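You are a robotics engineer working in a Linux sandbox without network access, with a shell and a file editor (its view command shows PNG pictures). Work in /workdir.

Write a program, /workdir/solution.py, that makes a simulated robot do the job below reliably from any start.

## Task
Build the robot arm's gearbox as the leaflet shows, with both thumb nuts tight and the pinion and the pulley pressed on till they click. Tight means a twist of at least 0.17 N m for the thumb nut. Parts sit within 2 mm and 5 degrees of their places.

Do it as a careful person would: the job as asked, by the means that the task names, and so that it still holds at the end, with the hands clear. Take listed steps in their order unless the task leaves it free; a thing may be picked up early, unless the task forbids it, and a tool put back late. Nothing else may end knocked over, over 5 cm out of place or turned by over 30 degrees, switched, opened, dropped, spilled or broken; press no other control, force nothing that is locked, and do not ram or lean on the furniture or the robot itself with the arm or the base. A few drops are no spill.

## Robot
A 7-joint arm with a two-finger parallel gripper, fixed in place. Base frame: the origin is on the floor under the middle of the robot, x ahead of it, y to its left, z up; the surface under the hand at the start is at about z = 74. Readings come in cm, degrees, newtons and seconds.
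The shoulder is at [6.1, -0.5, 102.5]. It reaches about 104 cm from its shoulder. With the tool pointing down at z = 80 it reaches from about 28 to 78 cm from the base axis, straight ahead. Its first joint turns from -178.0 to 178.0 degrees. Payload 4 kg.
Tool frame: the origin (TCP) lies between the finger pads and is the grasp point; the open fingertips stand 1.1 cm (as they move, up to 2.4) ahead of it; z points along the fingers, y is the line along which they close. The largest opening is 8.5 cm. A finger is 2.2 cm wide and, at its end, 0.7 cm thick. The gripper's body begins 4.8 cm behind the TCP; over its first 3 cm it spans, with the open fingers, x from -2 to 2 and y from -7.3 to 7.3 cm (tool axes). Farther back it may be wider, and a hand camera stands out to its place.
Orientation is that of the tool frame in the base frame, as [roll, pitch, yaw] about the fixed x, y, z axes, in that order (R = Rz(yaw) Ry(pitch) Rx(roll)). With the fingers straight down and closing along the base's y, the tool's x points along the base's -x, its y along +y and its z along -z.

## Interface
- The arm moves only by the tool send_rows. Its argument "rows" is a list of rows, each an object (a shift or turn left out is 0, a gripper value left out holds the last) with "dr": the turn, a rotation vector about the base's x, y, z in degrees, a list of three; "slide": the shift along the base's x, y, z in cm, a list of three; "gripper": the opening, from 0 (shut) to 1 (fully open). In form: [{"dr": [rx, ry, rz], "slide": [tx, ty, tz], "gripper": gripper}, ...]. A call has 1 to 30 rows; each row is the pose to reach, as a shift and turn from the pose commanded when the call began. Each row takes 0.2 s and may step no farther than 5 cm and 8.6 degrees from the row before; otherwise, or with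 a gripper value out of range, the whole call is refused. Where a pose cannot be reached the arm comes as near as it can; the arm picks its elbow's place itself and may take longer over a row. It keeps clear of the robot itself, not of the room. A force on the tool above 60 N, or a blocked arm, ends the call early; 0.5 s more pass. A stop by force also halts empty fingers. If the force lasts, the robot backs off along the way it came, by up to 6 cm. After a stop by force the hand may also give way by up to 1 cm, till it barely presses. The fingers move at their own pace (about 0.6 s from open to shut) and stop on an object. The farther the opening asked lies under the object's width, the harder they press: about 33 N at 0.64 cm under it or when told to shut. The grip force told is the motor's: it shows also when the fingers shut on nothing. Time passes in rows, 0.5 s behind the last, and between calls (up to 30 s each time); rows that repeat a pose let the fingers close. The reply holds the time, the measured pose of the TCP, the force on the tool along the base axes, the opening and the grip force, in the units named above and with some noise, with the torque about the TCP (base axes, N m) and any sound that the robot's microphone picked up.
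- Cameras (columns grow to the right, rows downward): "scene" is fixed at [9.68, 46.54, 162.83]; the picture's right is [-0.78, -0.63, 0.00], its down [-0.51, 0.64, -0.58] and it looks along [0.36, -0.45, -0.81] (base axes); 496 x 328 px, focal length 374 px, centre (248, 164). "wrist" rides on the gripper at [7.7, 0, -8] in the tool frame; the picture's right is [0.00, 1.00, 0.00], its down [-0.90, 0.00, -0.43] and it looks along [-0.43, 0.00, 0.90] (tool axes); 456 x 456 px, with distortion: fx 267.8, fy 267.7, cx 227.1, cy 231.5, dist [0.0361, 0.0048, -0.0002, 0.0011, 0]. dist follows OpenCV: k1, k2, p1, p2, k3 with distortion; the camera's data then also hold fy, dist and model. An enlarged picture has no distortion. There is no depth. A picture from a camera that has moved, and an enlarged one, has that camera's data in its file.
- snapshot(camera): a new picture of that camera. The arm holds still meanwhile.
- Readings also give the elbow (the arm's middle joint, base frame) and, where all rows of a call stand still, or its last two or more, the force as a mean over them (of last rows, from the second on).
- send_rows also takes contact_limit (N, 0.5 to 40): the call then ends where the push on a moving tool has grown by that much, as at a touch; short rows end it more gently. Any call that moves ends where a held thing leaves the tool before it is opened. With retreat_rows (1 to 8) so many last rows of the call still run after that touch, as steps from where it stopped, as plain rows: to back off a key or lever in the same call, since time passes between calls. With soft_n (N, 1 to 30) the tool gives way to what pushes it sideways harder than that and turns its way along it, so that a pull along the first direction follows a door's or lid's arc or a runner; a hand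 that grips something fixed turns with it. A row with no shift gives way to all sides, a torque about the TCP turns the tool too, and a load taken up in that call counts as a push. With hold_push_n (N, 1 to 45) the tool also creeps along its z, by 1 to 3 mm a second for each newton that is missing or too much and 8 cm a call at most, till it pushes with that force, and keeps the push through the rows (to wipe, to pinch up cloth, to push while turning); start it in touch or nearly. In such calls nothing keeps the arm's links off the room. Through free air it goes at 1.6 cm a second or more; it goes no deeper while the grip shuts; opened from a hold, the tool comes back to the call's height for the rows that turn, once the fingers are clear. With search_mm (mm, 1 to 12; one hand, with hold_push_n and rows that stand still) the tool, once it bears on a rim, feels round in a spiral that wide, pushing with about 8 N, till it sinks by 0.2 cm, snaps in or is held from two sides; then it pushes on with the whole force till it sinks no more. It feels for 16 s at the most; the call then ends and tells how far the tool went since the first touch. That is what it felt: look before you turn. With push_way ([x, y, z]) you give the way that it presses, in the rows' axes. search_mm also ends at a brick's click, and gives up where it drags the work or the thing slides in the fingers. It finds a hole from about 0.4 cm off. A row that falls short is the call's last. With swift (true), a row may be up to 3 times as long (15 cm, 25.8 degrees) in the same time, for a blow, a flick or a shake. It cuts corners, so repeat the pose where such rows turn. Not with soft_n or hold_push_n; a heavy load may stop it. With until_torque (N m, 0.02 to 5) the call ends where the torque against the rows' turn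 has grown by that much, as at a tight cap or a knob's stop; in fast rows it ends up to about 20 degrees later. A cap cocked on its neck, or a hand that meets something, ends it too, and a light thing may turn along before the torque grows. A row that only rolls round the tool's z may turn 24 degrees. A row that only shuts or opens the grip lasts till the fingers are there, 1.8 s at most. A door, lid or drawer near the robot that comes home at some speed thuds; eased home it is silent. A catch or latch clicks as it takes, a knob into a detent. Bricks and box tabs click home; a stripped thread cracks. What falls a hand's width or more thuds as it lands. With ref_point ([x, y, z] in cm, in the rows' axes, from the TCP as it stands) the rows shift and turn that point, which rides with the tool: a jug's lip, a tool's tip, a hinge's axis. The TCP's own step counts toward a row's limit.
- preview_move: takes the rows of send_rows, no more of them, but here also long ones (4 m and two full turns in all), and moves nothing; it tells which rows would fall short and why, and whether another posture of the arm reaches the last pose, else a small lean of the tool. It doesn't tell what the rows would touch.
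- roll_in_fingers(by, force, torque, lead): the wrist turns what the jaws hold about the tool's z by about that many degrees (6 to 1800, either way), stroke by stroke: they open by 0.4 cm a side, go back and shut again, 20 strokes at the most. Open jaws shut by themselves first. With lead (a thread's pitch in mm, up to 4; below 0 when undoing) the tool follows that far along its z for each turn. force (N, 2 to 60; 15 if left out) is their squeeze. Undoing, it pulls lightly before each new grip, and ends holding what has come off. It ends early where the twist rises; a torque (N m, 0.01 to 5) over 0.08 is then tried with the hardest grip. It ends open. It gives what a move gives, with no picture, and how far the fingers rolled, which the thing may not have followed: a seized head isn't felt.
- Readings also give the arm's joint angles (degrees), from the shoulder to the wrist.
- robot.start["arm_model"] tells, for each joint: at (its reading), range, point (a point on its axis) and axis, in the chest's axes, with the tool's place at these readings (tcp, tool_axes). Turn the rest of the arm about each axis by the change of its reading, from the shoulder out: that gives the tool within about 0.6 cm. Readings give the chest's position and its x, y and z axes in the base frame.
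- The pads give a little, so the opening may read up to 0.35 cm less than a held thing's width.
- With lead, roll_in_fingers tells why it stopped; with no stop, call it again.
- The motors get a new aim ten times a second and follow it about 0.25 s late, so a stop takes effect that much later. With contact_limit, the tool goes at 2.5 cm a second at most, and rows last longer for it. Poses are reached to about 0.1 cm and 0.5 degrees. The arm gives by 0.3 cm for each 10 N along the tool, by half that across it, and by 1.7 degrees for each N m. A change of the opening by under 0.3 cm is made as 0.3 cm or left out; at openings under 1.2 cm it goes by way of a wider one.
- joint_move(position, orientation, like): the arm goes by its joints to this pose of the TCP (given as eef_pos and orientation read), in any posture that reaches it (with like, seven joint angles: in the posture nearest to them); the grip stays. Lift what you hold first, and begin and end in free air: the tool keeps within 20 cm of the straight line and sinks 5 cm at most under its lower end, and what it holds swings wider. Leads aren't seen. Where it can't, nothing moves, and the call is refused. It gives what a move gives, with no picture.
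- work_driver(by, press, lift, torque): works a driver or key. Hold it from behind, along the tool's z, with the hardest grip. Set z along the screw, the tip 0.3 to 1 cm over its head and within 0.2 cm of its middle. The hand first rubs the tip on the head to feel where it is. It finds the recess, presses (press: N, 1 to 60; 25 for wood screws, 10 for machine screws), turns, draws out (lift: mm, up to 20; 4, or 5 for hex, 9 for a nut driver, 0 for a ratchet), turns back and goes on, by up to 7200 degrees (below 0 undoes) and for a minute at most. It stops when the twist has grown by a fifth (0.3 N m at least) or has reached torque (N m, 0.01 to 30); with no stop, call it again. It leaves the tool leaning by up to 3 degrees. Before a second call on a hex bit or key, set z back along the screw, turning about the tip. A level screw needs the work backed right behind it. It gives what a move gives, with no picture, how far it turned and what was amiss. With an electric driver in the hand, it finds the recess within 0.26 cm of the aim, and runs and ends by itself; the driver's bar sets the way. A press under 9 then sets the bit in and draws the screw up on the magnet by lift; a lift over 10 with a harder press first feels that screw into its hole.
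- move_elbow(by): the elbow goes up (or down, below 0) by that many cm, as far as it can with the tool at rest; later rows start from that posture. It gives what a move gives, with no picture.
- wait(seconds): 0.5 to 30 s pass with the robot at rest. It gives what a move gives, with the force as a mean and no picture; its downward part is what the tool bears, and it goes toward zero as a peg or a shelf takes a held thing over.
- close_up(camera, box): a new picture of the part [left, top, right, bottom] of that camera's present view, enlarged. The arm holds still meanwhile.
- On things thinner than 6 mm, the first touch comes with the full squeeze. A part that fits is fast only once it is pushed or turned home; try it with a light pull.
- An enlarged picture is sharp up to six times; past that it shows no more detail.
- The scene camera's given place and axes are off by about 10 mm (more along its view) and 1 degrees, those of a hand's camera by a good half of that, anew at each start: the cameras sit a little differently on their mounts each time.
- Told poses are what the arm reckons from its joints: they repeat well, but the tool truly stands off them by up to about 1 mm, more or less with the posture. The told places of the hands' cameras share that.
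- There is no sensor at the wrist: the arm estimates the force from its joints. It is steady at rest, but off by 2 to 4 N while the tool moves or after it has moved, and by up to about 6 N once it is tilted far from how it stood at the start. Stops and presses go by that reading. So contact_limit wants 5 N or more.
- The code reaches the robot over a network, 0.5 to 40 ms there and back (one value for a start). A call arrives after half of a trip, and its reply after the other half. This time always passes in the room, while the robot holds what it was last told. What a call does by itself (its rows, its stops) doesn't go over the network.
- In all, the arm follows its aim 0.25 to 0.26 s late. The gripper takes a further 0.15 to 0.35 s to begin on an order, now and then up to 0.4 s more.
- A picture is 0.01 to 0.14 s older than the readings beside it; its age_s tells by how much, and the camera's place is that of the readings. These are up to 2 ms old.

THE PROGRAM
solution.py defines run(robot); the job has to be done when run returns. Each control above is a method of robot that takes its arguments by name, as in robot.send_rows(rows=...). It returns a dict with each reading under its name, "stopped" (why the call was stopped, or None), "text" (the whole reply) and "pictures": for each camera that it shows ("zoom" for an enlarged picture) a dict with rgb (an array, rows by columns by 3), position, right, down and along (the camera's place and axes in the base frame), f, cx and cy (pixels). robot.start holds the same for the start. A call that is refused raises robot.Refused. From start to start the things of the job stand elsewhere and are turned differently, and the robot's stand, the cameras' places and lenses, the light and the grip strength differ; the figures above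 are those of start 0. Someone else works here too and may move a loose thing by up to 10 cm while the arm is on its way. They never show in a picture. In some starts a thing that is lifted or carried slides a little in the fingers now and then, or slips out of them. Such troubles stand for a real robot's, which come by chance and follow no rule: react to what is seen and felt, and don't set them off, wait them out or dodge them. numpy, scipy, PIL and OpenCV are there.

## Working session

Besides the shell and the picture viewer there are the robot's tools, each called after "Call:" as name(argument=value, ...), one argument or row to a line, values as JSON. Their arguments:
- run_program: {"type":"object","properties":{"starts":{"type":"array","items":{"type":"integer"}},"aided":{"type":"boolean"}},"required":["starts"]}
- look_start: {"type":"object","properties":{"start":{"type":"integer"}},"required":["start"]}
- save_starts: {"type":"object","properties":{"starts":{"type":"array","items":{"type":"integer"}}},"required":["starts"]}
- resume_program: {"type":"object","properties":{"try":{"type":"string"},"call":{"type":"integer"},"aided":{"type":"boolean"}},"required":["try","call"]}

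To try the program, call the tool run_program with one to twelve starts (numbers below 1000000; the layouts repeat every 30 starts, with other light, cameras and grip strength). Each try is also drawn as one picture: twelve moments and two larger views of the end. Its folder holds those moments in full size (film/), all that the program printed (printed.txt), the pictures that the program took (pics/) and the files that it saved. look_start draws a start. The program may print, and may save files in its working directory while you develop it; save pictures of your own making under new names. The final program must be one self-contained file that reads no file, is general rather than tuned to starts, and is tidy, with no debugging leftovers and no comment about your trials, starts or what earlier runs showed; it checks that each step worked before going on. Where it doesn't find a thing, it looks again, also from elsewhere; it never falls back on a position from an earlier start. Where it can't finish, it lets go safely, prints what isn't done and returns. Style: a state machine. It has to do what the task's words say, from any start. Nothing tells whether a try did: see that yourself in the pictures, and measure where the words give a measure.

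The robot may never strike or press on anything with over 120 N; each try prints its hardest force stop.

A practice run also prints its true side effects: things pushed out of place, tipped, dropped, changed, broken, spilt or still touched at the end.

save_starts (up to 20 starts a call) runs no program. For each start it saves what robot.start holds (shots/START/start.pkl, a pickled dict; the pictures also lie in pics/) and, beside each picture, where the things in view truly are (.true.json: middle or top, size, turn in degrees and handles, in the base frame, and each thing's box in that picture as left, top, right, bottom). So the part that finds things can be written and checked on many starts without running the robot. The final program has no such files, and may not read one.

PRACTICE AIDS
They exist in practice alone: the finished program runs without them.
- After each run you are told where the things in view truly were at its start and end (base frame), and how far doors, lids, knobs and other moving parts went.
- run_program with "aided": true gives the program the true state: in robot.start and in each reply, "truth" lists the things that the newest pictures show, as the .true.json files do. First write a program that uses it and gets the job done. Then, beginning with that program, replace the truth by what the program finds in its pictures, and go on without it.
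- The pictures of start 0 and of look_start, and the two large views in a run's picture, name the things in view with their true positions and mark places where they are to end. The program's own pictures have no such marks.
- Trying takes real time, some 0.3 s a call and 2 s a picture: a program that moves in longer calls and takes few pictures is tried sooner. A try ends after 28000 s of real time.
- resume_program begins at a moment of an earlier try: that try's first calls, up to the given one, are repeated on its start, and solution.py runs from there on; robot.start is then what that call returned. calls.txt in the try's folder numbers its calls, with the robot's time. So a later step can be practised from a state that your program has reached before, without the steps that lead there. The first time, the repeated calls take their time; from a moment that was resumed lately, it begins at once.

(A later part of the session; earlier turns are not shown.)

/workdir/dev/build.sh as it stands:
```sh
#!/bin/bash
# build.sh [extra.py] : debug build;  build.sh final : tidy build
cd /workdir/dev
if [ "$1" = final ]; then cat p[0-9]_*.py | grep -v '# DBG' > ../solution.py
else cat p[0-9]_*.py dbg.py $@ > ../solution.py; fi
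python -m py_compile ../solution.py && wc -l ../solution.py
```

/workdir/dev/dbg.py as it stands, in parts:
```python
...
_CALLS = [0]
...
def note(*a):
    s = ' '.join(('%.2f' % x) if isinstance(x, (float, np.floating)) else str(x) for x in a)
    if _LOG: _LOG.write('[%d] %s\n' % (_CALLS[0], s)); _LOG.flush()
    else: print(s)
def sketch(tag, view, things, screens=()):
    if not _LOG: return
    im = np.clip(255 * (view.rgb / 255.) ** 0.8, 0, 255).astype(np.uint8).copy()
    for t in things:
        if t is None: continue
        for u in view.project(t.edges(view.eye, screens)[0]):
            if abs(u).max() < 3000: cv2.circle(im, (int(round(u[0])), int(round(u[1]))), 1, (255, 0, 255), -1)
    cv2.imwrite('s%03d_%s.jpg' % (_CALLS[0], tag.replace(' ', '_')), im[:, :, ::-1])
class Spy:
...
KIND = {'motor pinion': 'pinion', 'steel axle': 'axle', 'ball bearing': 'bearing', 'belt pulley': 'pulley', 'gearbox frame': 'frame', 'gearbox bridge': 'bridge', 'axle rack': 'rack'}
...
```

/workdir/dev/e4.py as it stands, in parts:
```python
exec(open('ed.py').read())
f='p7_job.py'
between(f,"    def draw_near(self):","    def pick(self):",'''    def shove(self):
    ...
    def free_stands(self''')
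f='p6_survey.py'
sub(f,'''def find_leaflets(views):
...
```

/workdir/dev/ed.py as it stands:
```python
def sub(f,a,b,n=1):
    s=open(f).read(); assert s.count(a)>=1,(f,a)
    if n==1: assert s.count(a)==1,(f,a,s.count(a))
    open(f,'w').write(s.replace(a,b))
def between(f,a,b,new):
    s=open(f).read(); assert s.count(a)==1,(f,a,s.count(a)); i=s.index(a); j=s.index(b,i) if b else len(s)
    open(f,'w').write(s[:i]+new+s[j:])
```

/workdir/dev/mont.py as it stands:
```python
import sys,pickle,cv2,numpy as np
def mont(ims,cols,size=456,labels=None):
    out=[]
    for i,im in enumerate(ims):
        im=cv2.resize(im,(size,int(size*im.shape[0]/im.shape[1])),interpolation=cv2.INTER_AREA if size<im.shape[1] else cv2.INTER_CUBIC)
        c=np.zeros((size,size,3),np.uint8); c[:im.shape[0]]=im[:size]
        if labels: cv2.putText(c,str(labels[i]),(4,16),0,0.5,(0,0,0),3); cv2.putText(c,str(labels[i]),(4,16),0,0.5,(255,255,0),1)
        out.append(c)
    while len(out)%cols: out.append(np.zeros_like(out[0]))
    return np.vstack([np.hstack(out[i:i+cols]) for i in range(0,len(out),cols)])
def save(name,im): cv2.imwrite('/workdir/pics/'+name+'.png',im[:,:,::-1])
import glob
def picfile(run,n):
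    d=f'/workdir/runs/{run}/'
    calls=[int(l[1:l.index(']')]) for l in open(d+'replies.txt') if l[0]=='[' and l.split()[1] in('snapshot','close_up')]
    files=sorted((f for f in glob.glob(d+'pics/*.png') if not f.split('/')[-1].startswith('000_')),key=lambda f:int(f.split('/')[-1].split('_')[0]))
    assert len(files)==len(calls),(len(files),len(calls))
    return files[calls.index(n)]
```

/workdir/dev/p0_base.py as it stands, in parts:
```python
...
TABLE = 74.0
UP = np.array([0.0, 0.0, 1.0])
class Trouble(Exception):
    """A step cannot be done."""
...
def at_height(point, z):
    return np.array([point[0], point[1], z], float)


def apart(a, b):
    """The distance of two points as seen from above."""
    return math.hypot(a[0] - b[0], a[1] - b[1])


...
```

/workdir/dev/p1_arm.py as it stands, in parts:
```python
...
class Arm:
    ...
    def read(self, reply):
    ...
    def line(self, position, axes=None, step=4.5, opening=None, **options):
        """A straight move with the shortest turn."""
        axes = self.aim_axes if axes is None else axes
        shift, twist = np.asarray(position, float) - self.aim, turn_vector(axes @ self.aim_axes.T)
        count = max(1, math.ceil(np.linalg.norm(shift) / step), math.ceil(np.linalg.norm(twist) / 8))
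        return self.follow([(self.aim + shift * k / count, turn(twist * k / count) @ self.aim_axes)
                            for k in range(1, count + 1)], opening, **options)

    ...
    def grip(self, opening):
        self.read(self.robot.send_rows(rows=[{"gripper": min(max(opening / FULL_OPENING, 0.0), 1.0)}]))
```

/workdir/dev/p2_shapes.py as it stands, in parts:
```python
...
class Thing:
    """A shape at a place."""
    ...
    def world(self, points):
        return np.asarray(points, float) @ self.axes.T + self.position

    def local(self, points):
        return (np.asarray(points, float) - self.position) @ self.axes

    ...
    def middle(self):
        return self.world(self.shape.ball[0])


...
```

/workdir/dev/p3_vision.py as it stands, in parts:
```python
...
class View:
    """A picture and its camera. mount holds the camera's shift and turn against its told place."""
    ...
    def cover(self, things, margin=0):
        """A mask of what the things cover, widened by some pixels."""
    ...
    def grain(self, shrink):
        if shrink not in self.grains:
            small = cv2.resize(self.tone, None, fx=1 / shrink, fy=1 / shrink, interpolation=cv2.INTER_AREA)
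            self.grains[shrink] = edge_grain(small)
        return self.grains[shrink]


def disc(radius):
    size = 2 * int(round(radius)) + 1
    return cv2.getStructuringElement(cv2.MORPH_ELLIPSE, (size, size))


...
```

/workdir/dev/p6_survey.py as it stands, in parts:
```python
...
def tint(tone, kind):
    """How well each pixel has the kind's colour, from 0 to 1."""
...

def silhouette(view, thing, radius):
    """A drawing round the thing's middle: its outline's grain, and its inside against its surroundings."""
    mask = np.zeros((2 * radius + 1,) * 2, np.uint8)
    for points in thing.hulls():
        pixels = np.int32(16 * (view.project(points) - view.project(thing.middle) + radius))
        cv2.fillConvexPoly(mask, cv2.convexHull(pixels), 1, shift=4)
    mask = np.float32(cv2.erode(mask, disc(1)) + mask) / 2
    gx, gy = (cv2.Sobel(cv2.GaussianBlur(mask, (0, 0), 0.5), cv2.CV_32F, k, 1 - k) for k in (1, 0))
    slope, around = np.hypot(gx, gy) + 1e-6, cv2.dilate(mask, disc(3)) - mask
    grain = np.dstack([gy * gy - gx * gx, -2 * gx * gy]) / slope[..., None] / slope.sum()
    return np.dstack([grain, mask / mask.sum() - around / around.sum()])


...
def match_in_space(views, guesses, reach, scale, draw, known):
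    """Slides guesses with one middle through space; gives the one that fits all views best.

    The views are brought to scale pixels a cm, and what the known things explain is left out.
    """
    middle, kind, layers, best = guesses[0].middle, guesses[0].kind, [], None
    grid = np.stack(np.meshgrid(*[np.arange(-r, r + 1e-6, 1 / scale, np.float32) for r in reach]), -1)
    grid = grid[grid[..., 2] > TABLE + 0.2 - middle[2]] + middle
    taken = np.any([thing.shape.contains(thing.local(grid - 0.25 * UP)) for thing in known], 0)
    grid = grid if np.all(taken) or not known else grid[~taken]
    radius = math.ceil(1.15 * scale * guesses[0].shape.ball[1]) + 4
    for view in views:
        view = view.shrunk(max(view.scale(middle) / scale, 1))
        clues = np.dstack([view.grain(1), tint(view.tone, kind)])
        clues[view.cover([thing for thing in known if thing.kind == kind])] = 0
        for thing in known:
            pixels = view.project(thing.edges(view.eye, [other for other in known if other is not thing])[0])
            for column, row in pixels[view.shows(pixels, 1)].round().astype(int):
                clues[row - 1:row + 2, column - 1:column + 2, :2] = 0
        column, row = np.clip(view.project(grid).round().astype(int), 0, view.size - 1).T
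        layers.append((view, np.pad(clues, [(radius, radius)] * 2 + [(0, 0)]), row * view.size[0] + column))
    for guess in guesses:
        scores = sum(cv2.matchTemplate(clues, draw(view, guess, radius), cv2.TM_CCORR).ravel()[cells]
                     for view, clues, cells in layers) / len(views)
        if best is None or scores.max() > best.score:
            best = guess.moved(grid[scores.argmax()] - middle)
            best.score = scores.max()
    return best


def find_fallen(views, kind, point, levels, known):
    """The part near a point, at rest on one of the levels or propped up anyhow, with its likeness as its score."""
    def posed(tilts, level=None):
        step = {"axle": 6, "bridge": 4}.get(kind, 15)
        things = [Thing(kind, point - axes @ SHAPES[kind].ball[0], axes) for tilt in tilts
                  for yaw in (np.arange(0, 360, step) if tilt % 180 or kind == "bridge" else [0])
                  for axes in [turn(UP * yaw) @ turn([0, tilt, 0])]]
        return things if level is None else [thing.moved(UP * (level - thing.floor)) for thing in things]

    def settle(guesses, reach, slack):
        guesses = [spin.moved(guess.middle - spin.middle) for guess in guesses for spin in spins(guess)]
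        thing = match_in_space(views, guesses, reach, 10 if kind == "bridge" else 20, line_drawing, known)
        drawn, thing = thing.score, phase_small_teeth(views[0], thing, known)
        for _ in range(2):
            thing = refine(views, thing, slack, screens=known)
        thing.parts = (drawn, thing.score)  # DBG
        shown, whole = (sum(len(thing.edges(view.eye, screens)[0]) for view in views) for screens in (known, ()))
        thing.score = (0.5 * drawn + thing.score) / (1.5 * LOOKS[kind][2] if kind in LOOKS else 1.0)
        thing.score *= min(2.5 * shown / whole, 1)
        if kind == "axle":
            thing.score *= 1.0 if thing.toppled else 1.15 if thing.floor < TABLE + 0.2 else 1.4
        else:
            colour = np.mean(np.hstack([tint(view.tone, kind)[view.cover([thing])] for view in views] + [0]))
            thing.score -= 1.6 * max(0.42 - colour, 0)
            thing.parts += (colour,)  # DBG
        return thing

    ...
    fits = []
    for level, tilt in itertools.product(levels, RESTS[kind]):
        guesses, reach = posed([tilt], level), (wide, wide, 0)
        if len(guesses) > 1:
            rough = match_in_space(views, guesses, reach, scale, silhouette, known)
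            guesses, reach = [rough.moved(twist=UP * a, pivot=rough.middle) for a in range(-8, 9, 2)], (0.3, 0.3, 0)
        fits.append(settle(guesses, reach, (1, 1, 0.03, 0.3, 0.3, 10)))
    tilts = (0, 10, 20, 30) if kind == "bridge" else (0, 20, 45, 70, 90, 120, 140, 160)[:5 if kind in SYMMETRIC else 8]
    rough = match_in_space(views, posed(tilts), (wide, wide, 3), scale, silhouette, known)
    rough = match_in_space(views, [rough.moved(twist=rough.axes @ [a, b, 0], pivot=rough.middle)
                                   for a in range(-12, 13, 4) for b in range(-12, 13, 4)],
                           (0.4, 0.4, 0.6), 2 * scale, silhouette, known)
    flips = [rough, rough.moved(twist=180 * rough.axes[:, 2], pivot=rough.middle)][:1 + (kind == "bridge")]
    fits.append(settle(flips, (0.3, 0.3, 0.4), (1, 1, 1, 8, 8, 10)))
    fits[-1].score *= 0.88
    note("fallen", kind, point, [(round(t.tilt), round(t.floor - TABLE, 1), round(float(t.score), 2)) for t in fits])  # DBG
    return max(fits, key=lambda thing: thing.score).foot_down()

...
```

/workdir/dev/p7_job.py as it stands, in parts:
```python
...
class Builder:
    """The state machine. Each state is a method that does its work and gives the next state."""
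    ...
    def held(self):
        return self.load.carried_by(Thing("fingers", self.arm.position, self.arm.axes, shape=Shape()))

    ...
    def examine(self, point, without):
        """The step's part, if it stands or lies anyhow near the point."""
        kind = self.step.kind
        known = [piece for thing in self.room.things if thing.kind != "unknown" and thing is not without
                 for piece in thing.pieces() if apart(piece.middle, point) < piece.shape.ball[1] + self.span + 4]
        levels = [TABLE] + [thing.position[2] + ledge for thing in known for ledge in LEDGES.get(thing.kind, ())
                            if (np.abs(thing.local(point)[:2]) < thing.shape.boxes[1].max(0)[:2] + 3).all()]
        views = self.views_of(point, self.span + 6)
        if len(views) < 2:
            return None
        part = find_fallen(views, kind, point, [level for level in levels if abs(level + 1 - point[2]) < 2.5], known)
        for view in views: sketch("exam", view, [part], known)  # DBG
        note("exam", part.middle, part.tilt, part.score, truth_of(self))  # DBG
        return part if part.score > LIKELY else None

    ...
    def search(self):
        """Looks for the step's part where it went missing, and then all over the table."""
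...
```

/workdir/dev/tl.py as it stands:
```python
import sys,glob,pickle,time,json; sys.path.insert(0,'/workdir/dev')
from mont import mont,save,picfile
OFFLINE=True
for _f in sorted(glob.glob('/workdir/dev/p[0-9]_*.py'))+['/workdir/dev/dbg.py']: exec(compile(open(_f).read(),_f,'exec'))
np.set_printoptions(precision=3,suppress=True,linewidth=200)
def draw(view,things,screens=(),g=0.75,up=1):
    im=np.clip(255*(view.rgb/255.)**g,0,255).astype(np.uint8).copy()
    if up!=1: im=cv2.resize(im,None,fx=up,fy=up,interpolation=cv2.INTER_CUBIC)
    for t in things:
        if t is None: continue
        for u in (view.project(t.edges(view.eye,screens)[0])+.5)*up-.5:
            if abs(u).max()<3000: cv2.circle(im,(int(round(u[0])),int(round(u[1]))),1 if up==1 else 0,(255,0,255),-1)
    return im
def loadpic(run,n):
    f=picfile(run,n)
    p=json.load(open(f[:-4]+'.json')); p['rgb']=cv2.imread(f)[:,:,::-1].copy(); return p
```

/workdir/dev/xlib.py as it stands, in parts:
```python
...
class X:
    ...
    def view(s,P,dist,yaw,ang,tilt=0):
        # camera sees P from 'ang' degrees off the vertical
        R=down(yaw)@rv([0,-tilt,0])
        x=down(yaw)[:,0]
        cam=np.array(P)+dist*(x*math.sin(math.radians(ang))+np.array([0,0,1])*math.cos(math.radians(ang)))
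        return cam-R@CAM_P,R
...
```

```bash
cd /workdir/dev; cat >> dbg.py <<'E'
def dump_exam(job, views, kind, point, levels, known):
    import pickle
    T = [t for t in job.robot.truth if KIND.get(t['name'], t['name']) == kind]
    vs = [dict(png=cv2.imencode('.png', v.rgb)[1], f=v.focal[0], fy=v.focal[1], cx=v.centre[0], cy=v.centre[1], dist=v.dist, position=v.eye,
               right=v.axes[:, 0], down=v.axes[:, 1], along=v.axes[:, 2]) for v in views]
    pickle.dump((vs, kind, point, levels, [(t.kind, t.position, t.axes) for t in known], T), open('e%03d.pkl' % _CALLS[0], 'wb'))
E
cat > /tmp/e.py <<'E'
exec(open('ed.py').read())
f='p7_job.py'
sub(f,'''        for view in views: sketch("exam", view, [part], known)  # DBG
''','''        sketch("exam", views[0], [part], known); dump_exam(self, views, kind, point, levels, known)  # DBG
''')
f='p6_survey.py'
sub(f,"    rough = match_in_space(views, posed(tilts), (wide, wide, 3), scale, silhouette, known)\n","    rough = match_in_space(views, posed(tilts), (wide, wide, 4.5), scale, silhouette, known)\n")
E
python /tmp/e.py
cat > x7.py <<'E'

# ---- experiment: parts let go over the gearbox; the truth brings the hand to them, then the search runs
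class Test(Builder):
    dropped = {}
    def insert(self):
        arm, step, goal = self.arm, self.step, self.goal
        if not hasattr(self, 'rng'): self.rng = np.random.default_rng(int(abs(self.robot.start['eef_pos'][0]) * 100) + SEED)
        count = self.dropped.get(step.name, 0); self.dropped[step.name] = count + 1
        if count > 0 or self.rng.random() > SHARE.get(step.kind, 0.5): return Builder.insert(self)
        spot = self.gearbox.world([np.clip(step.x + self.rng.uniform(-4, 4), -10, 10), self.rng.uniform(-2.5, 2.5), 0])
        arm.line(arm.aim + at_height(spot - self.held().position, 0))
        if step.kind == 'axle' and apart(spot, goal.position) < 2.5: arm.line(arm.aim - 3 * UP, step=1.0, contact_limit=10)
        arm.grip(self.width + 0.8); self.robot.wait(seconds=1.5)
        note('DROPPED', step.name, self.gearbox.local(spot))
        raise Trouble('sabotage')
    def recover(self):
        if self.setbacks > 7: return None
        return Builder.recover(self)
def run(robot):
    try: Test(Spy(robot)).run()
    except Exception: note(traceback.format_exc()); print('CRASH')
SEED = 1; SHARE = {'axle': 0.7, 'bridge': 0.3}
E
./build.sh x7.py
```

```text
2185 ../solution.py
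```

Call:
run_program(
  starts=[60,63,65,66,68,70],
  aided=true,
)

```text
start 60: the program ran to its end; ended at 1892 s after 832 calls; force stops 0; side effects: none; picture: runs/029_start60/film.png
truly, at the start (base frame, cm): gearbox frame middle [52.5, 3.0, 80.0], turned -90.0 degrees; steel axle middle [58.2, -18.2, 77.3], turned -86.0 degrees; steel axle middle [58.5, -22.6, 77.3], turned -86.0 degrees; steel axle middle [58.8, -27.0, 77.3], turned -86.0 degrees; double gear middle [41.6, 31.2, 75.1], turned -6.0 degrees; double gear middle [47.5, 20.3, 75.1], turned -110.0 degrees; output gear middle [51.6, 34.3, 76.0], turned 19.0 degrees; short spacer middle [67.8, -25.0, 74.6], turned -79.0 degrees; short spacer middle [47.9, -19.4, 74.6], turned 36.0 degrees; long spacer middle [40.4, -4.3, 75.2], turned 29.0 degrees; pillar middle [71.6, -16.4, 75.8], turned 15.0 degrees; pillar middle [52.8, -15.6, 75.8], turned 137.0 degrees; gearbox bridge middle [68.3, -0.6, 74.5], turned -84.0 degrees; ball bearing middle [50.9, 42.2, 74.5], turned 138.0 degrees; motor pinion middle [69.8, 29.9, 74.7], turned 38.0 degrees; thumb nut middle [56.2, 22.4, 74.7], turned -113.0 degrees
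truly, at the end (base frame, cm): gearbox frame middle [52.5, 2.9, 80.0], turned -90.0 degrees; steel axle middle [52.5, 5.1, 81.9], turned -156.0 degrees; steel axle middle [52.5, 1.7, 81.9], turned 42.0 degrees; double gear middle [52.5, 1.7, 82.6], turned 120.0 degrees; double gear middle [52.5, 5.1, 81.4], turned 89.0 degrees; output gear middle [52.5, -1.7, 84.7], turned -118.0 degrees; pillar middle [52.5, 12.1, 82.0], turned -38.0 degrees; gearbox bridge middle [52.5, 2.9, 84.4], turned -90.0 degrees; ball bearing middle [52.5, -1.7, 84.9], turned 7.0 degrees; thumb nut middle [52.5, 12.1, 85.6], turned -54.0 degrees; thumb nut middle [52.5, -6.3, 85.6], turned -94.0 degrees; belt pulley middle [52.5, -1.7, 86.3], turned 76.0 degrees; axle rack middle [58.5, -22.6, 74.9], turned -86.0 degrees
truly, parts that move: motor shaft turns from 0 (shut) to 360 (open) degrees: 0 at the start, 0 to 0 on the way, 0 at the end
axle 1: sabotage
axle 1: the fingers could not get round the axle
axle 3: sabotage
gear on axle 1: sabotage
spacer on axle 3: sabotage
gear on axle 2: sabotage
gear on axle 2: the double gear is not where it was
spacer on axle 1: sabotage
pillar 1: sabotage
pulley: sabotage
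pulley: the fingers could not get round the pulley
The gearbox is built.

start 63: the program ran to its end; ended at 1588 s after 896 calls; force stops 0; side effects: none; picture: runs/029_start63/film.png
truly, at the start (base frame, cm): gearbox frame middle [57.5, 13.0, 80.0], turned -90.0 degrees; steel axle middle [48.2, 6.9, 77.3], turned -126.0 degrees; steel axle middle [45.5, 3.4, 77.3], turned -126.0 degrees; steel axle middle [42.9, -0.2, 77.3], turned -126.0 degrees; double gear middle [48.3, 32.3, 75.1], turned 177.0 degrees; double gear middle [79.5, 43.2, 75.1], turned -178.0 degrees; output gear middle [63.8, 34.7, 76.0], turned -100.0 degrees; short spacer middle [73.0, -10.4, 74.6], turned -85.0 degrees; short spacer middle [44.6, -6.7, 74.6], turned -41.0 degrees; long spacer middle [47.4, -13.6, 75.2], turned -46.0 degrees; pillar middle [67.0, 16.1, 75.8], turned -99.0 degrees; pillar middle [60.7, -8.0, 75.8], turned -93.0 degrees; gearbox bridge middle [77.1, 25.5, 74.5], turned 93.0 degrees; ball bearing middle [37.9, 31.1, 74.5], turned 65.0 degrees; motor pinion middle [47.3, 14.6, 74.7], turned 113.0 degrees; thumb nut middle [70.5, 0.7, 74.7], turned -13.0 degrees
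truly, at the end (base frame, cm): gearbox frame middle [57.4, 13.0, 80.0], turned -91.0 degrees; steel axle middle [57.4, 11.8, 81.9], turned -34.0 degrees; steel axle middle [57.3, 8.4, 81.9], turned 15.0 degrees; double gear middle [57.4, 15.2, 81.4], turned -121.0 degrees; double gear middle [79.5, 43.2, 75.1], turned -178.0 degrees; output gear middle [63.8, 34.7, 76.0], turned -100.0 degrees; short spacer middle [73.0, -10.4, 74.6], turned -85.0 degrees; short spacer middle [58.7, 11.6, 80.9], turned -36.0 degrees; long spacer middle [47.4, -13.6, 75.2], turned -46.0 degrees; pillar middle [67.0, 16.1, 75.8], turned -99.0 degrees; pillar middle [60.7, -8.0, 75.8], turned -93.0 degrees; gearbox bridge middle [77.1, 25.5, 74.5], turned 93.0 degrees; motor pinion middle [57.4, 18.6, 81.0], turned -54.0 degrees; thumb nut middle [70.5, 0.7, 74.7], turned -13.0 degrees; thumb nut middle [76.9, 5.7, 74.7], turned -41.0 degrees; belt pulley middle [48.7, 43.6, 74.7], turned -86.0 degrees
pinion: sabotage
axle 1: sabotage
axle 2: sabotage
axle 3: sabotage
spacer on axle 2: sabotage
spacer on axle 2: the fingers could not get round the short spacer
spacer on axle 2: the fingers could not get round the short spacer
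spacer on axle 2: the fingers could not get round the short spacer
spacer on axle 2: the fingers could not get round the short spacer
spacer on axle 2: the fingers could not get round the short spacer
spacer on axle 2: the fingers could not get round the short spacer
spacer on axle 2: the fingers could not get round the short spacer
Not done: spacer on axle 2, spacer on axle 3, gear on axle 2, spacer on axle 1, output gear, pillar 1, pillar 2, bridge, thumb nut 1, thumb nut 2, bearing, pulley

start 65: the program ran to its end; ended at 2002 s after 917 calls; force stops 0; side effects: gb pulley on the floor; picture: runs/029_start65/film.png
truly, at the start (base frame, cm): gearbox frame middle [48.0, 20.6, 80.0], turned 159.0 degrees; steel axle middle [54.2, 1.2, 77.3], turned -83.0 degrees; steel axle middle [54.7, -3.2, 77.3], turned -83.0 degrees; steel axle middle [55.2, -7.6, 77.3], turned -83.0 degrees; double gear middle [41.4, 34.4, 75.1], turned 20.0 degrees; double gear middle [63.3, 41.2, 75.1], turned -81.0 degrees; output gear middle [42.7, 57.0, 76.0], turned 149.0 degrees; short spacer middle [49.3, 32.3, 74.6], turned -152.0 degrees; short spacer middle [62.6, -19.8, 74.6], turned -86.0 degrees; long spacer middle [45.6, -8.2, 75.2], turned 22.0 degrees; pillar middle [69.3, 33.6, 75.8], turned -178.0 degrees; pillar middle [70.0, 1.4, 75.8], turned -172.0 degrees; gearbox bridge middle [71.9, 15.0, 74.5], turned -92.0 degrees; ball bearing middle [60.0, 55.9, 74.5], turned 36.0 degrees; motor pinion middle [53.6, 37.1, 74.7], turned -64.0 degrees; thumb nut middle [64.9, 5.2, 74.7], turned 91.0 degrees
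truly, at the end (base frame, cm): gearbox frame middle [48.0, 20.6, 80.0], turned 160.0 degrees; steel axle middle [50.0, 19.8, 81.9], turned -93.0 degrees; steel axle middle [46.8, 21.0, 81.9], turned -147.0 degrees; double gear middle [50.0, 19.8, 81.4], turned -65.0 degrees; double gear middle [46.9, 21.0, 82.6], turned 163.0 degrees; output gear middle [43.7, 22.2, 84.7], turned 69.0 degrees; pillar middle [39.4, 23.8, 82.0], turned 129.0 degrees; gearbox bridge middle [48.0, 20.6, 84.4], turned 160.0 degrees; ball bearing middle [43.7, 22.2, 84.9], turned -34.0 degrees; thumb nut middle [39.3, 23.8, 85.6], turned -48.0 degrees; thumb nut middle [56.6, 17.4, 85.6], turned 51.0 degrees; axle rack middle [54.7, -3.2, 74.9], turned -83.0 degrees
truly, parts that move: motor shaft turns from 0 (shut) to 360 (open) degrees: 0 at the start, 0 to 0 on the way, 0 at the end
pinion: sabotage
axle 1: sabotage
axle 2: sabotage
gear on axle 1: sabotage
spacer on axle 2: sabotage
gear on axle 2: sabotage
thumb nut 2: sabotage
bearing: stopped in row 12: the held thing left the tool; the commanded pose is now the measured one
bearing: sabotage
pulley: sabotage
pulley: the pulley is nowhere to be seen
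pulley: the pulley is nowhere to be seen
Not done: pulley

start 66: the program ran to its end; ended at 1635 s after 734 calls; force stops 0; side effects: none; picture: runs/029_start66/film.png
truly, at the start (base frame, cm): gearbox frame middle [45.9, 18.4, 80.0], turned -89.0 degrees; steel axle middle [56.4, 7.5, 77.3], turned -72.0 degrees; steel axle middle [57.7, 3.3, 77.3], turned -72.0 degrees; steel axle middle [59.1, -0.8, 77.3], turned -72.0 degrees; double gear middle [44.1, 38.2, 75.1], turned -172.0 degrees; double gear middle [58.6, 27.8, 75.1], turned -16.0 degrees; output gear middle [50.7, 48.3, 76.0], turned 150.0 degrees; short spacer middle [53.3, 16.4, 74.6], turned 124.0 degrees; short spacer middle [58.5, 21.3, 74.6], turned 82.0 degrees; long spacer middle [60.9, -8.5, 75.2], turned -110.0 degrees; pillar middle [68.9, 3.9, 75.8], turned 64.0 degrees; pillar middle [64.5, -16.7, 75.8], turned -50.0 degrees; gearbox bridge middle [66.0, 18.0, 74.5], turned -90.0 degrees; ball bearing middle [72.9, 15.1, 74.5], turned -70.0 degrees; motor pinion middle [73.7, 31.5, 74.7], turned -78.0 degrees; thumb nut middle [66.1, 35.6, 74.7], turned 16.0 degrees
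truly, at the end (base frame, cm): gearbox frame middle [45.9, 18.3, 80.0], turned -89.0 degrees; steel axle middle [45.9, 20.5, 81.9], turned 48.0 degrees; steel axle middle [46.0, 17.1, 81.9], turned 146.0 degrees; double gear middle [46.0, 17.2, 82.6], turned -122.0 degrees; double gear middle [45.9, 20.5, 81.4], turned 64.0 degrees; output gear middle [46.1, 13.8, 84.7], turned -165.0 degrees; pillar middle [46.1, 9.2, 82.0], turned 57.0 degrees; gearbox bridge middle [46.0, 18.3, 84.4], turned -89.0 degrees; ball bearing middle [46.1, 13.8, 84.9], turned -145.0 degrees; thumb nut middle [46.1, 9.1, 85.6], turned 158.0 degrees; thumb nut middle [45.8, 27.5, 85.6], turned -149.0 degrees; belt pulley middle [46.1, 13.8, 86.3], turned -33.0 degrees; axle rack middle [57.7, 3.3, 74.9], turned -72.0 degrees
axle 1: sabotage
axle 2: sabotage
axle 3: sabotage
spacer on axle 2: sabotage
spacer on axle 3: sabotage
spacer on axle 1: sabotage
thumb nut 1: sabotage
thumb nut 2: sabotage
bearing: sabotage
The gearbox is built.

start 68: the program ran to its end; ended at 2583 s after 1141 calls; force stops 0; side effects: none; picture: runs/029_start68/film.png
truly, at the start (base frame, cm): gearbox frame middle [48.4, 35.3, 80.0], turned 176.0 degrees; steel axle middle [54.7, -10.6, 77.3], turned -78.0 degrees; steel axle middle [55.6, -14.9, 77.3], turned -78.0 degrees; steel axle middle [56.5, -19.3, 77.3], turned -78.0 degrees; double gear middle [51.7, 13.2, 75.1], turned 157.0 degrees; double gear middle [34.5, 20.3, 75.1], turned -83.0 degrees; output gear middle [51.1, 3.4, 76.0], turned -75.0 degrees; short spacer middle [46.1, -7.8, 74.6], turned 144.0 degrees; short spacer middle [70.5, -12.7, 74.6], turned -2.0 degrees; long spacer middle [65.4, -19.3,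 75.2], turned 134.0 degrees; pillar middle [49.5, -25.7, 75.8], turned -123.0 degrees; pillar middle [72.7, 1.4, 75.8], turned 99.0 degrees; gearbox bridge middle [62.3, 13.5, 74.5], turned -95.0 degrees; ball bearing middle [35.8, 5.7, 74.5], turned 112.0 degrees; motor pinion middle [71.6, 21.0, 74.7], turned 140.0 degrees; thumb nut middle [66.4, -7.9, 74.7], turned -15.0 degrees
truly, at the end (base frame, cm): gearbox frame middle [48.4, 35.3, 80.0], turned 176.0 degrees; steel axle middle [47.2, 35.4, 81.9], turned -70.0 degrees; double gear middle [47.2, 35.4, 82.6], turned 146.0 degrees; double gear middle [50.6, 35.2, 81.4], turned -110.0 degrees; output gear middle [43.8, 35.6, 84.7], turned 23.0 degrees; pillar middle [39.2, 35.9, 82.0], turned 58.0 degrees; pillar middle [57.6, 34.7, 82.0], turned 101.0 degrees; gearbox bridge middle [48.4, 35.4, 84.4], turned 176.0 degrees; ball bearing middle [43.8, 35.7, 84.9], turned 48.0 degrees; motor pinion middle [54.0, 34.9, 81.0], turned 105.0 degrees; thumb nut middle [39.2, 35.9, 85.6], turned -24.0 degrees; thumb nut middle [57.6, 34.7, 85.6], turned -8.0 degrees; belt pulley middle [43.8, 35.6, 86.3], turned -125.0 degrees
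pinion: sabotage
axle 1: sabotage
axle 1: the fingers could not get round the axle
axle 2: sabotage
axle 3: sabotage
output gear: sabotage
output gear: the output gear is nowhere to be seen
pillar 1: sabotage
pillar 2: stopped in row 20: the held thing left the tool; the commanded pose is now the measured one
pillar 2: sabotage
bearing: sabotage
pulley: sabotage
The gearbox is built.

start 70: the program ran to its end; ended at 1583 s after 705 calls; force stops 0; side effects: gb gear1 on the floor; picture: runs/029_start70/film.png
truly, at the start (base frame, cm): gearbox frame middle [60.2, 8.5, 80.0], turned 89.0 degrees; steel axle middle [54.3, -10.1, 77.3], turned -104.0 degrees; steel axle middle [53.3, -14.4, 77.3], turned -104.0 degrees; steel axle middle [52.2, -18.7, 77.3], turned -104.0 degrees; double gear middle [43.8, 5.0, 75.1], turned -81.0 degrees; double gear middle [56.5, 27.1, 75.1], turned -158.0 degrees; output gear middle [83.2, 38.4, 76.0], turned -49.0 degrees; short spacer middle [37.9, -12.6, 74.6], turned 17.0 degrees; short spacer middle [51.7, 8.6, 74.6], turned -13.0 degrees; long spacer middle [68.9, -5.4, 75.2], turned 167.0 degrees; pillar middle [59.5, -19.4, 75.8], turned -68.0 degrees; pillar middle [73.4, -20.9, 75.8], turned 110.0 degrees; gearbox bridge middle [71.0, 8.0, 74.5], turned -90.0 degrees; ball bearing middle [47.9, 19.9, 74.5], turned 62.0 degrees; motor pinion middle [64.6, 32.0, 74.7], turned 56.0 degrees; thumb nut middle [69.1, -16.3, 74.7], turned -22.0 degrees
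truly, at the end (base frame, cm): gearbox frame middle [60.2, 8.5, 80.0], turned 89.0 degrees; steel axle middle [60.2, 6.3, 81.9], turned 45.0 degrees; steel axle middle [60.2, 9.7, 81.9], turned 45.0 degrees; steel axle middle [60.3, 13.1, 81.9], turned 3.0 degrees; double gear middle [60.2, 6.3, 81.4], turned -16.0 degrees; output gear middle [83.2, 38.4, 76.0], turned -49.0 degrees; short spacer middle [37.9, -12.6, 74.6], turned 17.0 degrees; short spacer middle [60.2, 9.7, 80.9], turned 56.0 degrees; long spacer middle [60.3, 13.1, 81.5], turned 175.0 degrees; pillar middle [59.5, -19.4, 75.8], turned -68.0 degrees; pillar middle [73.4, -20.9, 75.8], turned 110.0 degrees; gearbox bridge middle [71.0, 8.0, 74.5], turned -90.0 degrees; ball bearing middle [47.9, 19.9, 74.5], turned 62.0 degrees; motor pinion middle [60.1, 2.9, 81.0], turned 124.0 degrees; thumb nut middle [69.1, -16.3, 74.7], turned -22.0 degrees; thumb nut middle [41.9, -16.8, 74.7], turned 107.0 degrees
gear on axle 1: sabotage
spacer on axle 2: sabotage
spacer on axle 3: stopped in row 8: the held thing left the tool; the commanded pose is now the measured one
spacer on axle 3: sabotage
gear on axle 2: sabotage
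gear on axle 2: the double gear is nowhere to be seen
gear on axle 2: the double gear is nowhere to be seen
Not done: gear on axle 2, spacer on axle 1, output gear, pillar 1, pillar 2, bridge, thumb nut 1, thumb nut 2, bearing, pulley
```

```bash
cd /workdir/dev; cat > t10.py <<'E'
exec(open('/workdir/dev/tl.py').read())
import io,contextlib
def load(f):
    vs,kind,point,levels,known,T=pickle.load(open(f,'rb'))
    views=[View(dict(v,rgb=cv2.imdecode(v['png'],1)),np.zeros(6)) for v in vs]
    known=[Thing(k,p,a) for k,p,a in known]
    T=[t for t in T if not any(k.kind==kind and np.linalg.norm(k.middle-t['centre'])<0.8 for k in known)]
    return views,kind,point,levels,known,T
def solve(f):
    views,kind,point,levels,known,T=load(f)
    with contextlib.redirect_stdout(io.StringIO()):
        part=find_fallen(views,kind,point,[l for l in levels if abs(l+1-point[2])<2.5],known)
    return part,T,views,known,point
if __name__=='__main__' and len(sys.argv)>1 and sys.argv[1]=='list':
    import re
    rows=[]
    for f in sorted(glob.glob('/workdir/runs/029*/e*.pkl')):
        vs,kind,point,levels,known,T=pickle.load(open(f,'rb'))
        known=[Thing(k,p,a) for k,p,a in known]
        T=[t for t in T if not any(k.kind==kind and np.linalg.norm(k.middle-t['centre'])<0.8 for k in known)]
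        n=int(f[-7:-4]) if f[-8]=='e' else int(f[-8:-4])
        m=re.search(r'\[%d\] exam \[(.*?)\] (\S+) (\S+)'%n,open(os.path.dirname(f)+'/log.txt').read())
        p=np.array(m.group(1).split(),float)
        t=min(T,key=lambda t:apart(t['centre'],point)) if T else None
        near=t is not None and apart(t['centre'],point)<3.5
        rows.append((f,kind,near,float(m.group(3)),np.linalg.norm(p-t['centre']) if t else 99,t and t['tilt'],t and t['centre'][2],float(m.group(2))))
    pickle.dump(rows,open('/tmp/rows.pkl','wb'))
    print(len(rows))
    for r in rows:
        if r[2] and (r[3]<0.75 or r[4]>0.4) or (not r[2] and r[3]>0.55 and r[4]>0.5): print(r[0][18:],r[1],'near' if r[2] else 'none',r[3],round(r[4],1),'tilt',r[5],r[7],'z',r[6])
    print('good',sorted(round(r[3],2) for r in rows if r[4]<0.4 and r[1]=='axle'))
E
timeout 300 python t10.py list
```

```text
192
start60/e115.pkl axle near 0.63 0.1 tilt 90 89.74 z 74.4
start60/e129.pkl axle none 0.66 10.1 tilt 90 89.58 z 74.4
start60/e139.pkl axle near 0.67 0.1 tilt 90 89.59 z 74.4
start60/e767.pkl pulley none 0.95 99 tilt None 179.64 z None
start63/e224.pkl axle near 0.68 0.1 tilt 90 89.93 z 80.6
start63/e254.pkl axle near 0.7 0.1 tilt 90 89.62 z 74.4
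start65/e633.pkl bearing near 0.1 5.3 tilt 43 89.99 z 86.4
start66/e608.pkl thumb nut none 1.09 24.6 tilt 0 0.1 z 74.7
start68/e087.pkl pinion none 0.67 40.6 tilt 0 89.72 z 80.9
start68/e1066.pkl bearing near 0.55 0.1 tilt 0 2.33 z 85.4
start68/e1116.pkl pulley none 0.74 99 tilt None 0.36 z None
start68/e163.pkl axle near 0.7 0.1 tilt 90 89.78 z 74.4
start68/e214.pkl axle near 0.74 0.3 tilt 90 89.32 z 74.4
start68/e511.pkl output gear none 0.56 56.4 tilt 123 97.38 z 75.6
start70/e176.pkl double gear near 0.61 0.1 tilt 106 103.79 z 76.4
start70/e279.pkl short spacer none 0.97 99 tilt None 0.3 z None
good [0.63, 0.67, 0.68, 0.7, 0.7, 0.74, 0.76, 0.77, 0.78, 0.81, 0.82, 0.86, 0.89, 0.92, 0.94, 0.95, 0.97, 1.23, 1.32, 1.35, 1.5]
```

```bash
cd /workdir/dev; cat > t11.py <<'E'
exec(open('/workdir/dev/t10.py').read().split("if __name__")[0])
rows=pickle.load(open('/tmp/rows.pkl','rb'))
ax=[r for r in rows if r[1]=='axle']
print(len(ax), sum(r[2] for r in ax), sorted(round(r[3],2) for r in ax if r[4]>0.5)[-8:])
sel=sorted([r for r in ax if r[4]<0.4],key=lambda r:r[3])[:6]+sorted([r for r in ax if r[4]>0.5],key=lambda r:-r[3])[:3]
ims=[];lab=[]
for r in sel:
    ims.append(cv2.imread(r[0].replace('/e','/s').replace('.pkl','_exam.jpg'))[:,:,::-1]); lab.append('%s %.2f'%(r[0][23:-4],r[3]))
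for f in ['029_start70/s176','029_start68/s1066','029_start68/s087']:
    ims.append(cv2.imread('/workdir/runs/'+f+'_exam.jpg')[:,:,::-1]); lab.append(f)
save('a',mont(ims,4,340,lab))
E
timeout 300 python t11.py; grep -v 'ELBOW\|^\[[0-9]*\]       ' ../runs/029_start68/log.txt | awk '/DROPPED output gear/{f=1} /fetch pillar 1/{f=0} f' | grep 'TROUBLE\|exam\|identify.*output gear., 0.[5-9]' | cut -c1-150 | head -30
```

```text
29 20 [0.25, 0.31, 0.31, 0.32, 0.44, 0.52, 0.66]
[501] TROUBLE sabotage None T [([27.6, 11.1, 75.6], 123)]
[511] exam [50.19 61.69 74.85] 97.38 0.56 T [([26.5, 10.5, 75.6], 123)]
[518] exam [42.94 38.69 82.8 ] 89.89 -0.19 T [([26.5, 10.5, 75.6], 123)]
[525] exam [44.11 37.64 80.54] 90.26 -0.18 T [([26.5, 10.5, 75.6], 123)]
[532] exam [48.01 37.41 82.75] 89.94 -0.25 T [([26.5, 10.5, 75.6], 123)]
[545] exam [67.07 -8.38 76.55] 90.01 -0.23 T [([26.5, 10.5, 75.6], 123)]
[552] exam [55.03 37.99 82.79] 90.42 -0.24 T [([26.5, 10.5, 75.6], 123)]
[559] exam [65.08 23.56 76.01] 0.12 -0.33 T [([26.5, 10.5, 75.6], 123)]
[582] exam [57.79 58.96 75.63] 123.07 0.27 T [([26.5, 10.5, 75.6], 123)]
[610] exam [50.17 66.05 76.51] 89.22 0.49 T [([26.5, 10.5, 75.6], 123)]
[634] exam [63.27 15.13 76.77] 88.87 -0.26 T [([26.5, 10.5, 75.6], 123)]
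[641] exam [63.92 14.12 77.54] 89.66 -0.17 T [([26.5, 10.5, 75.6], 123)]
[648] exam [62.51  8.19 76.56] 90.07 -0.29 T [([26.5, 10.5, 75.6], 123)]
[656] exam [ 56.55 -19.85  78.39] 90.24 -0.27 T [([26.5, 10.5, 75.6], 123)]
[663] exam [ 52.61 -10.21  76.99] 90.17 -0.24 T [([26.5, 10.5, 75.6], 123)]
[663] TROUBLE the output gear is nowhere to be seen None T [([26.5, 10.5, 75.6], 123)]
[673] exam [67.07 -8.44 76.52] 89.68 -0.23 T [([26.5, 10.5, 75.6], 123)]
[686] exam [26.57 10.5  75.63] 123.06 1.08 T [([26.5, 10.5, 75.6], 123)]
[710] exam [41.71 19.2  76.04] 0.06 1.29 T [([41.7, 19.2, 76.0], 0)]
```

View /workdir/pics/a.png

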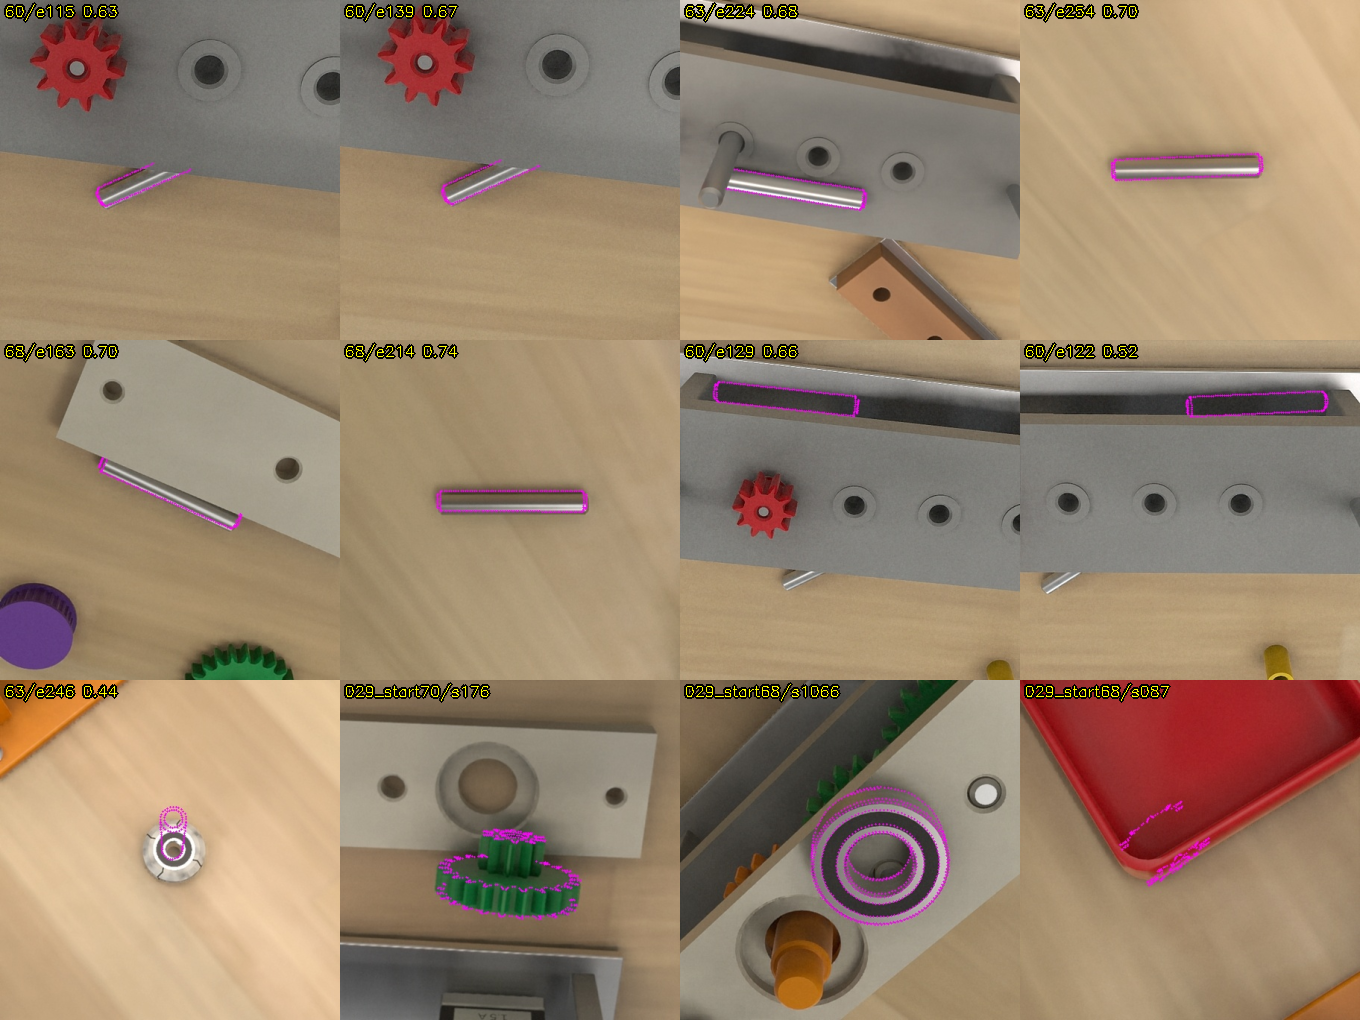

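```bash
cd /workdir/dev; cat > /tmp/e.py <<'E'
exec(open('ed.py').read())
f='p6_survey.py'
sub(f,'''def silhouette(view, thing, radius):''','''def gleam(view, point):
    """Where the view shows a narrow bright streak, as an axle has along its back, from 0 to 1."""
    scale = view.scale(point)
    streak = cv2.morphologyEx(view.tone.mean(2), cv2.MORPH_TOPHAT, disc(0.3 * scale))
    return cv2.dilate(np.clip(streak / 0.3 - 0.15, 0, 1), disc(0.2 * scale))


def silhouette(view, thing, radius):''')
sub(f,'''        clues = np.dstack([view.grain(1), tint(view.tone, kind)])
''','''        clues = np.dstack([view.grain(1), tint(view.tone, kind)])
        if kind == "axle":
            clues[..., 2] *= 0.5 + gleam(view, middle)
''')
sub(f,'''        if kind == "axle":
            thing.score *= 1.0 if thing.toppled else 1.15 if thing.floor < TABLE + 0.2 else 1.4
        else:
            colour = np.mean(np.hstack([tint(view.tone, kind)[view.cover([thing])] for view in views] + [0]))
            thing.score -= 1.6 * max(0.42 - colour, 0)
            thing.parts += (colour,)  # DBG
''','''        if kind != "axle":
            thing.score -= 1.6 * max(0.42 - mean_over(thing, lambda view: tint(view.tone, kind)), 0)
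        elif thing.toppled:
            thing.parts += (mean_over(thing, lambda view: gleam(view, point)),)  # DBG
            thing.score += 0.6 * min(mean_over(thing, lambda view: gleam(view, point)) - 0.3, 0.3)
        else:
            thing.score *= 1.15 if thing.floor < TABLE + 0.2 else 1.4
''')
sub(f,'''    def settle(guesses, reach, slack):''','''    def mean_over(thing, measure):
        return np.mean(np.hstack([measure(view)[view.cover([thing])] for view in views] + [0]))

    def settle(guesses, reach, slack):''')
E
python /tmp/e.py; cat > t11.py <<'E'
exec(open('/workdir/dev/t10.py').read().split("if __name__")[0])
rows=pickle.load(open('/tmp/rows.pkl','rb'))
for r in rows:
    if r[1]!='axle': continue
    t0=time.time(); part,T,views,known,point=solve(r[0])
    d=min([np.linalg.norm(part.middle-t['centre']) for t in T]+[99])
    print(r[0][23:-4],'near' if r[2] else 'none','old %.2f/%.1f new %.2f/%.2f'%(r[3],r[4],part.score,d),round(part.tilt),np.round(part.parts,2),'z %.1f'%part.middle[2])
E
timeout 570 python t11.py
```

```text
Traceback (most recent call last):
  File "/workdir/dev/t11.py", line 7, in <module>
    print(r[0][23:-4],'near' if r[2] else 'none','old %.2f/%.1f new %.2f/%.2f'%(r[3],r[4],part.score,d),round(part.tilt),np.round(part.parts,2),'z %.1f'%part.middle[2])
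                                                                                                                                  ^^^^^^^^^^
AttributeError: 'Thing' object has no attribute 'parts'
```

```bash
cd /workdir/dev; sed -i "s/np.round(part.parts,2)/'gl %.2f'%np.mean(np.hstack([gleam(v,point)[v.cover([part])] for v in views]+[0]))/" t11.py; timeout 570 python t11.py
```

```text
60/e115 near old 0.63/0.1 new 0.83/0.11 90 gl 0.72 z 74.4
60/e122 none old 0.52/12.6 new 0.27/9.99 0 gl 0.13 z 83.2
60/e129 none old 0.66/10.1 new 0.28/12.72 0 gl 0.25 z 83.2
60/e139 near old 0.67/0.1 new 1.01/0.06 90 gl 0.77 z 74.4
60/e215 near old 1.35/0.1 new 1.35/0.12 0 gl 0.40 z 83.2
63/e137 none old 0.38/0.5 new 0.50/0.48 89 gl 0.81 z 81.0
63/e144 near old 0.89/0.1 new 1.10/0.10 90 gl 0.84 z 80.7
63/e167 near old 0.95/0.1 new 1.15/0.08 90 gl 0.79 z 74.4
63/e224 near old 0.68/0.1 new 0.85/0.14 90 gl 0.81 z 80.6
63/e246 none old 0.44/26.0 new 0.44/24.82 17 gl 0.79 z 74.8
63/e254 near old 0.70/0.1 new 0.89/0.11 90 gl 0.78 z 74.4
63/e311 near old 1.23/0.1 new 1.23/0.13 0 gl 0.32 z 83.1
65/e138 near old 0.77/0.3 new 0.77/0.32 0 gl 0.21 z 83.0
65/e180 near old 0.81/0.2 new 1.02/0.26 89 gl 0.90 z 80.5
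66/e128 near old 0.97/0.0 new 1.17/0.02 90 gl 0.84 z 74.4
66/e152 near old 0.86/0.2 new 1.05/0.15 90 gl 0.74 z 74.4
66/e207 none old 0.82/0.1 new 1.03/0.11 90 gl 0.86 z 80.5
66/e229 near old 0.76/0.1 new 0.95/0.06 90 gl 0.76 z 74.4
66/e285 near old 1.32/0.0 new 1.33/0.05 0 gl 0.33 z 83.1
68/e155 none old 0.25/33.8 new 0.42/33.76 13 gl 0.70 z 74.6
68/e163 near old 0.70/0.1 new 0.99/0.03 90 gl 0.85 z 74.4
68/e184 near old 0.94/0.0 new 1.14/0.02 90 gl 0.87 z 74.4
68/e207 none old 0.32/18.1 new 0.35/17.45 10 gl 0.51 z 75.2
68/e214 near old 0.74/0.3 new 0.93/0.15 90 gl 0.75 z 74.4
68/e271 none old 0.31/18.5 new 0.41/18.83 11 gl 0.70 z 74.5
68/e279 near old 1.50/0.1 new 1.51/0.09 0 gl 0.31 z 83.1
68/e325 near old 0.92/0.0 new 1.12/0.03 90 gl 0.87 z 74.4
68/e350 none old 0.31/18.6 new 0.37/17.36 9 gl 0.62 z 75.1
68/e359 near old 0.78/0.2 new 0.97/0.24 90 gl 0.70 z 74.4
```

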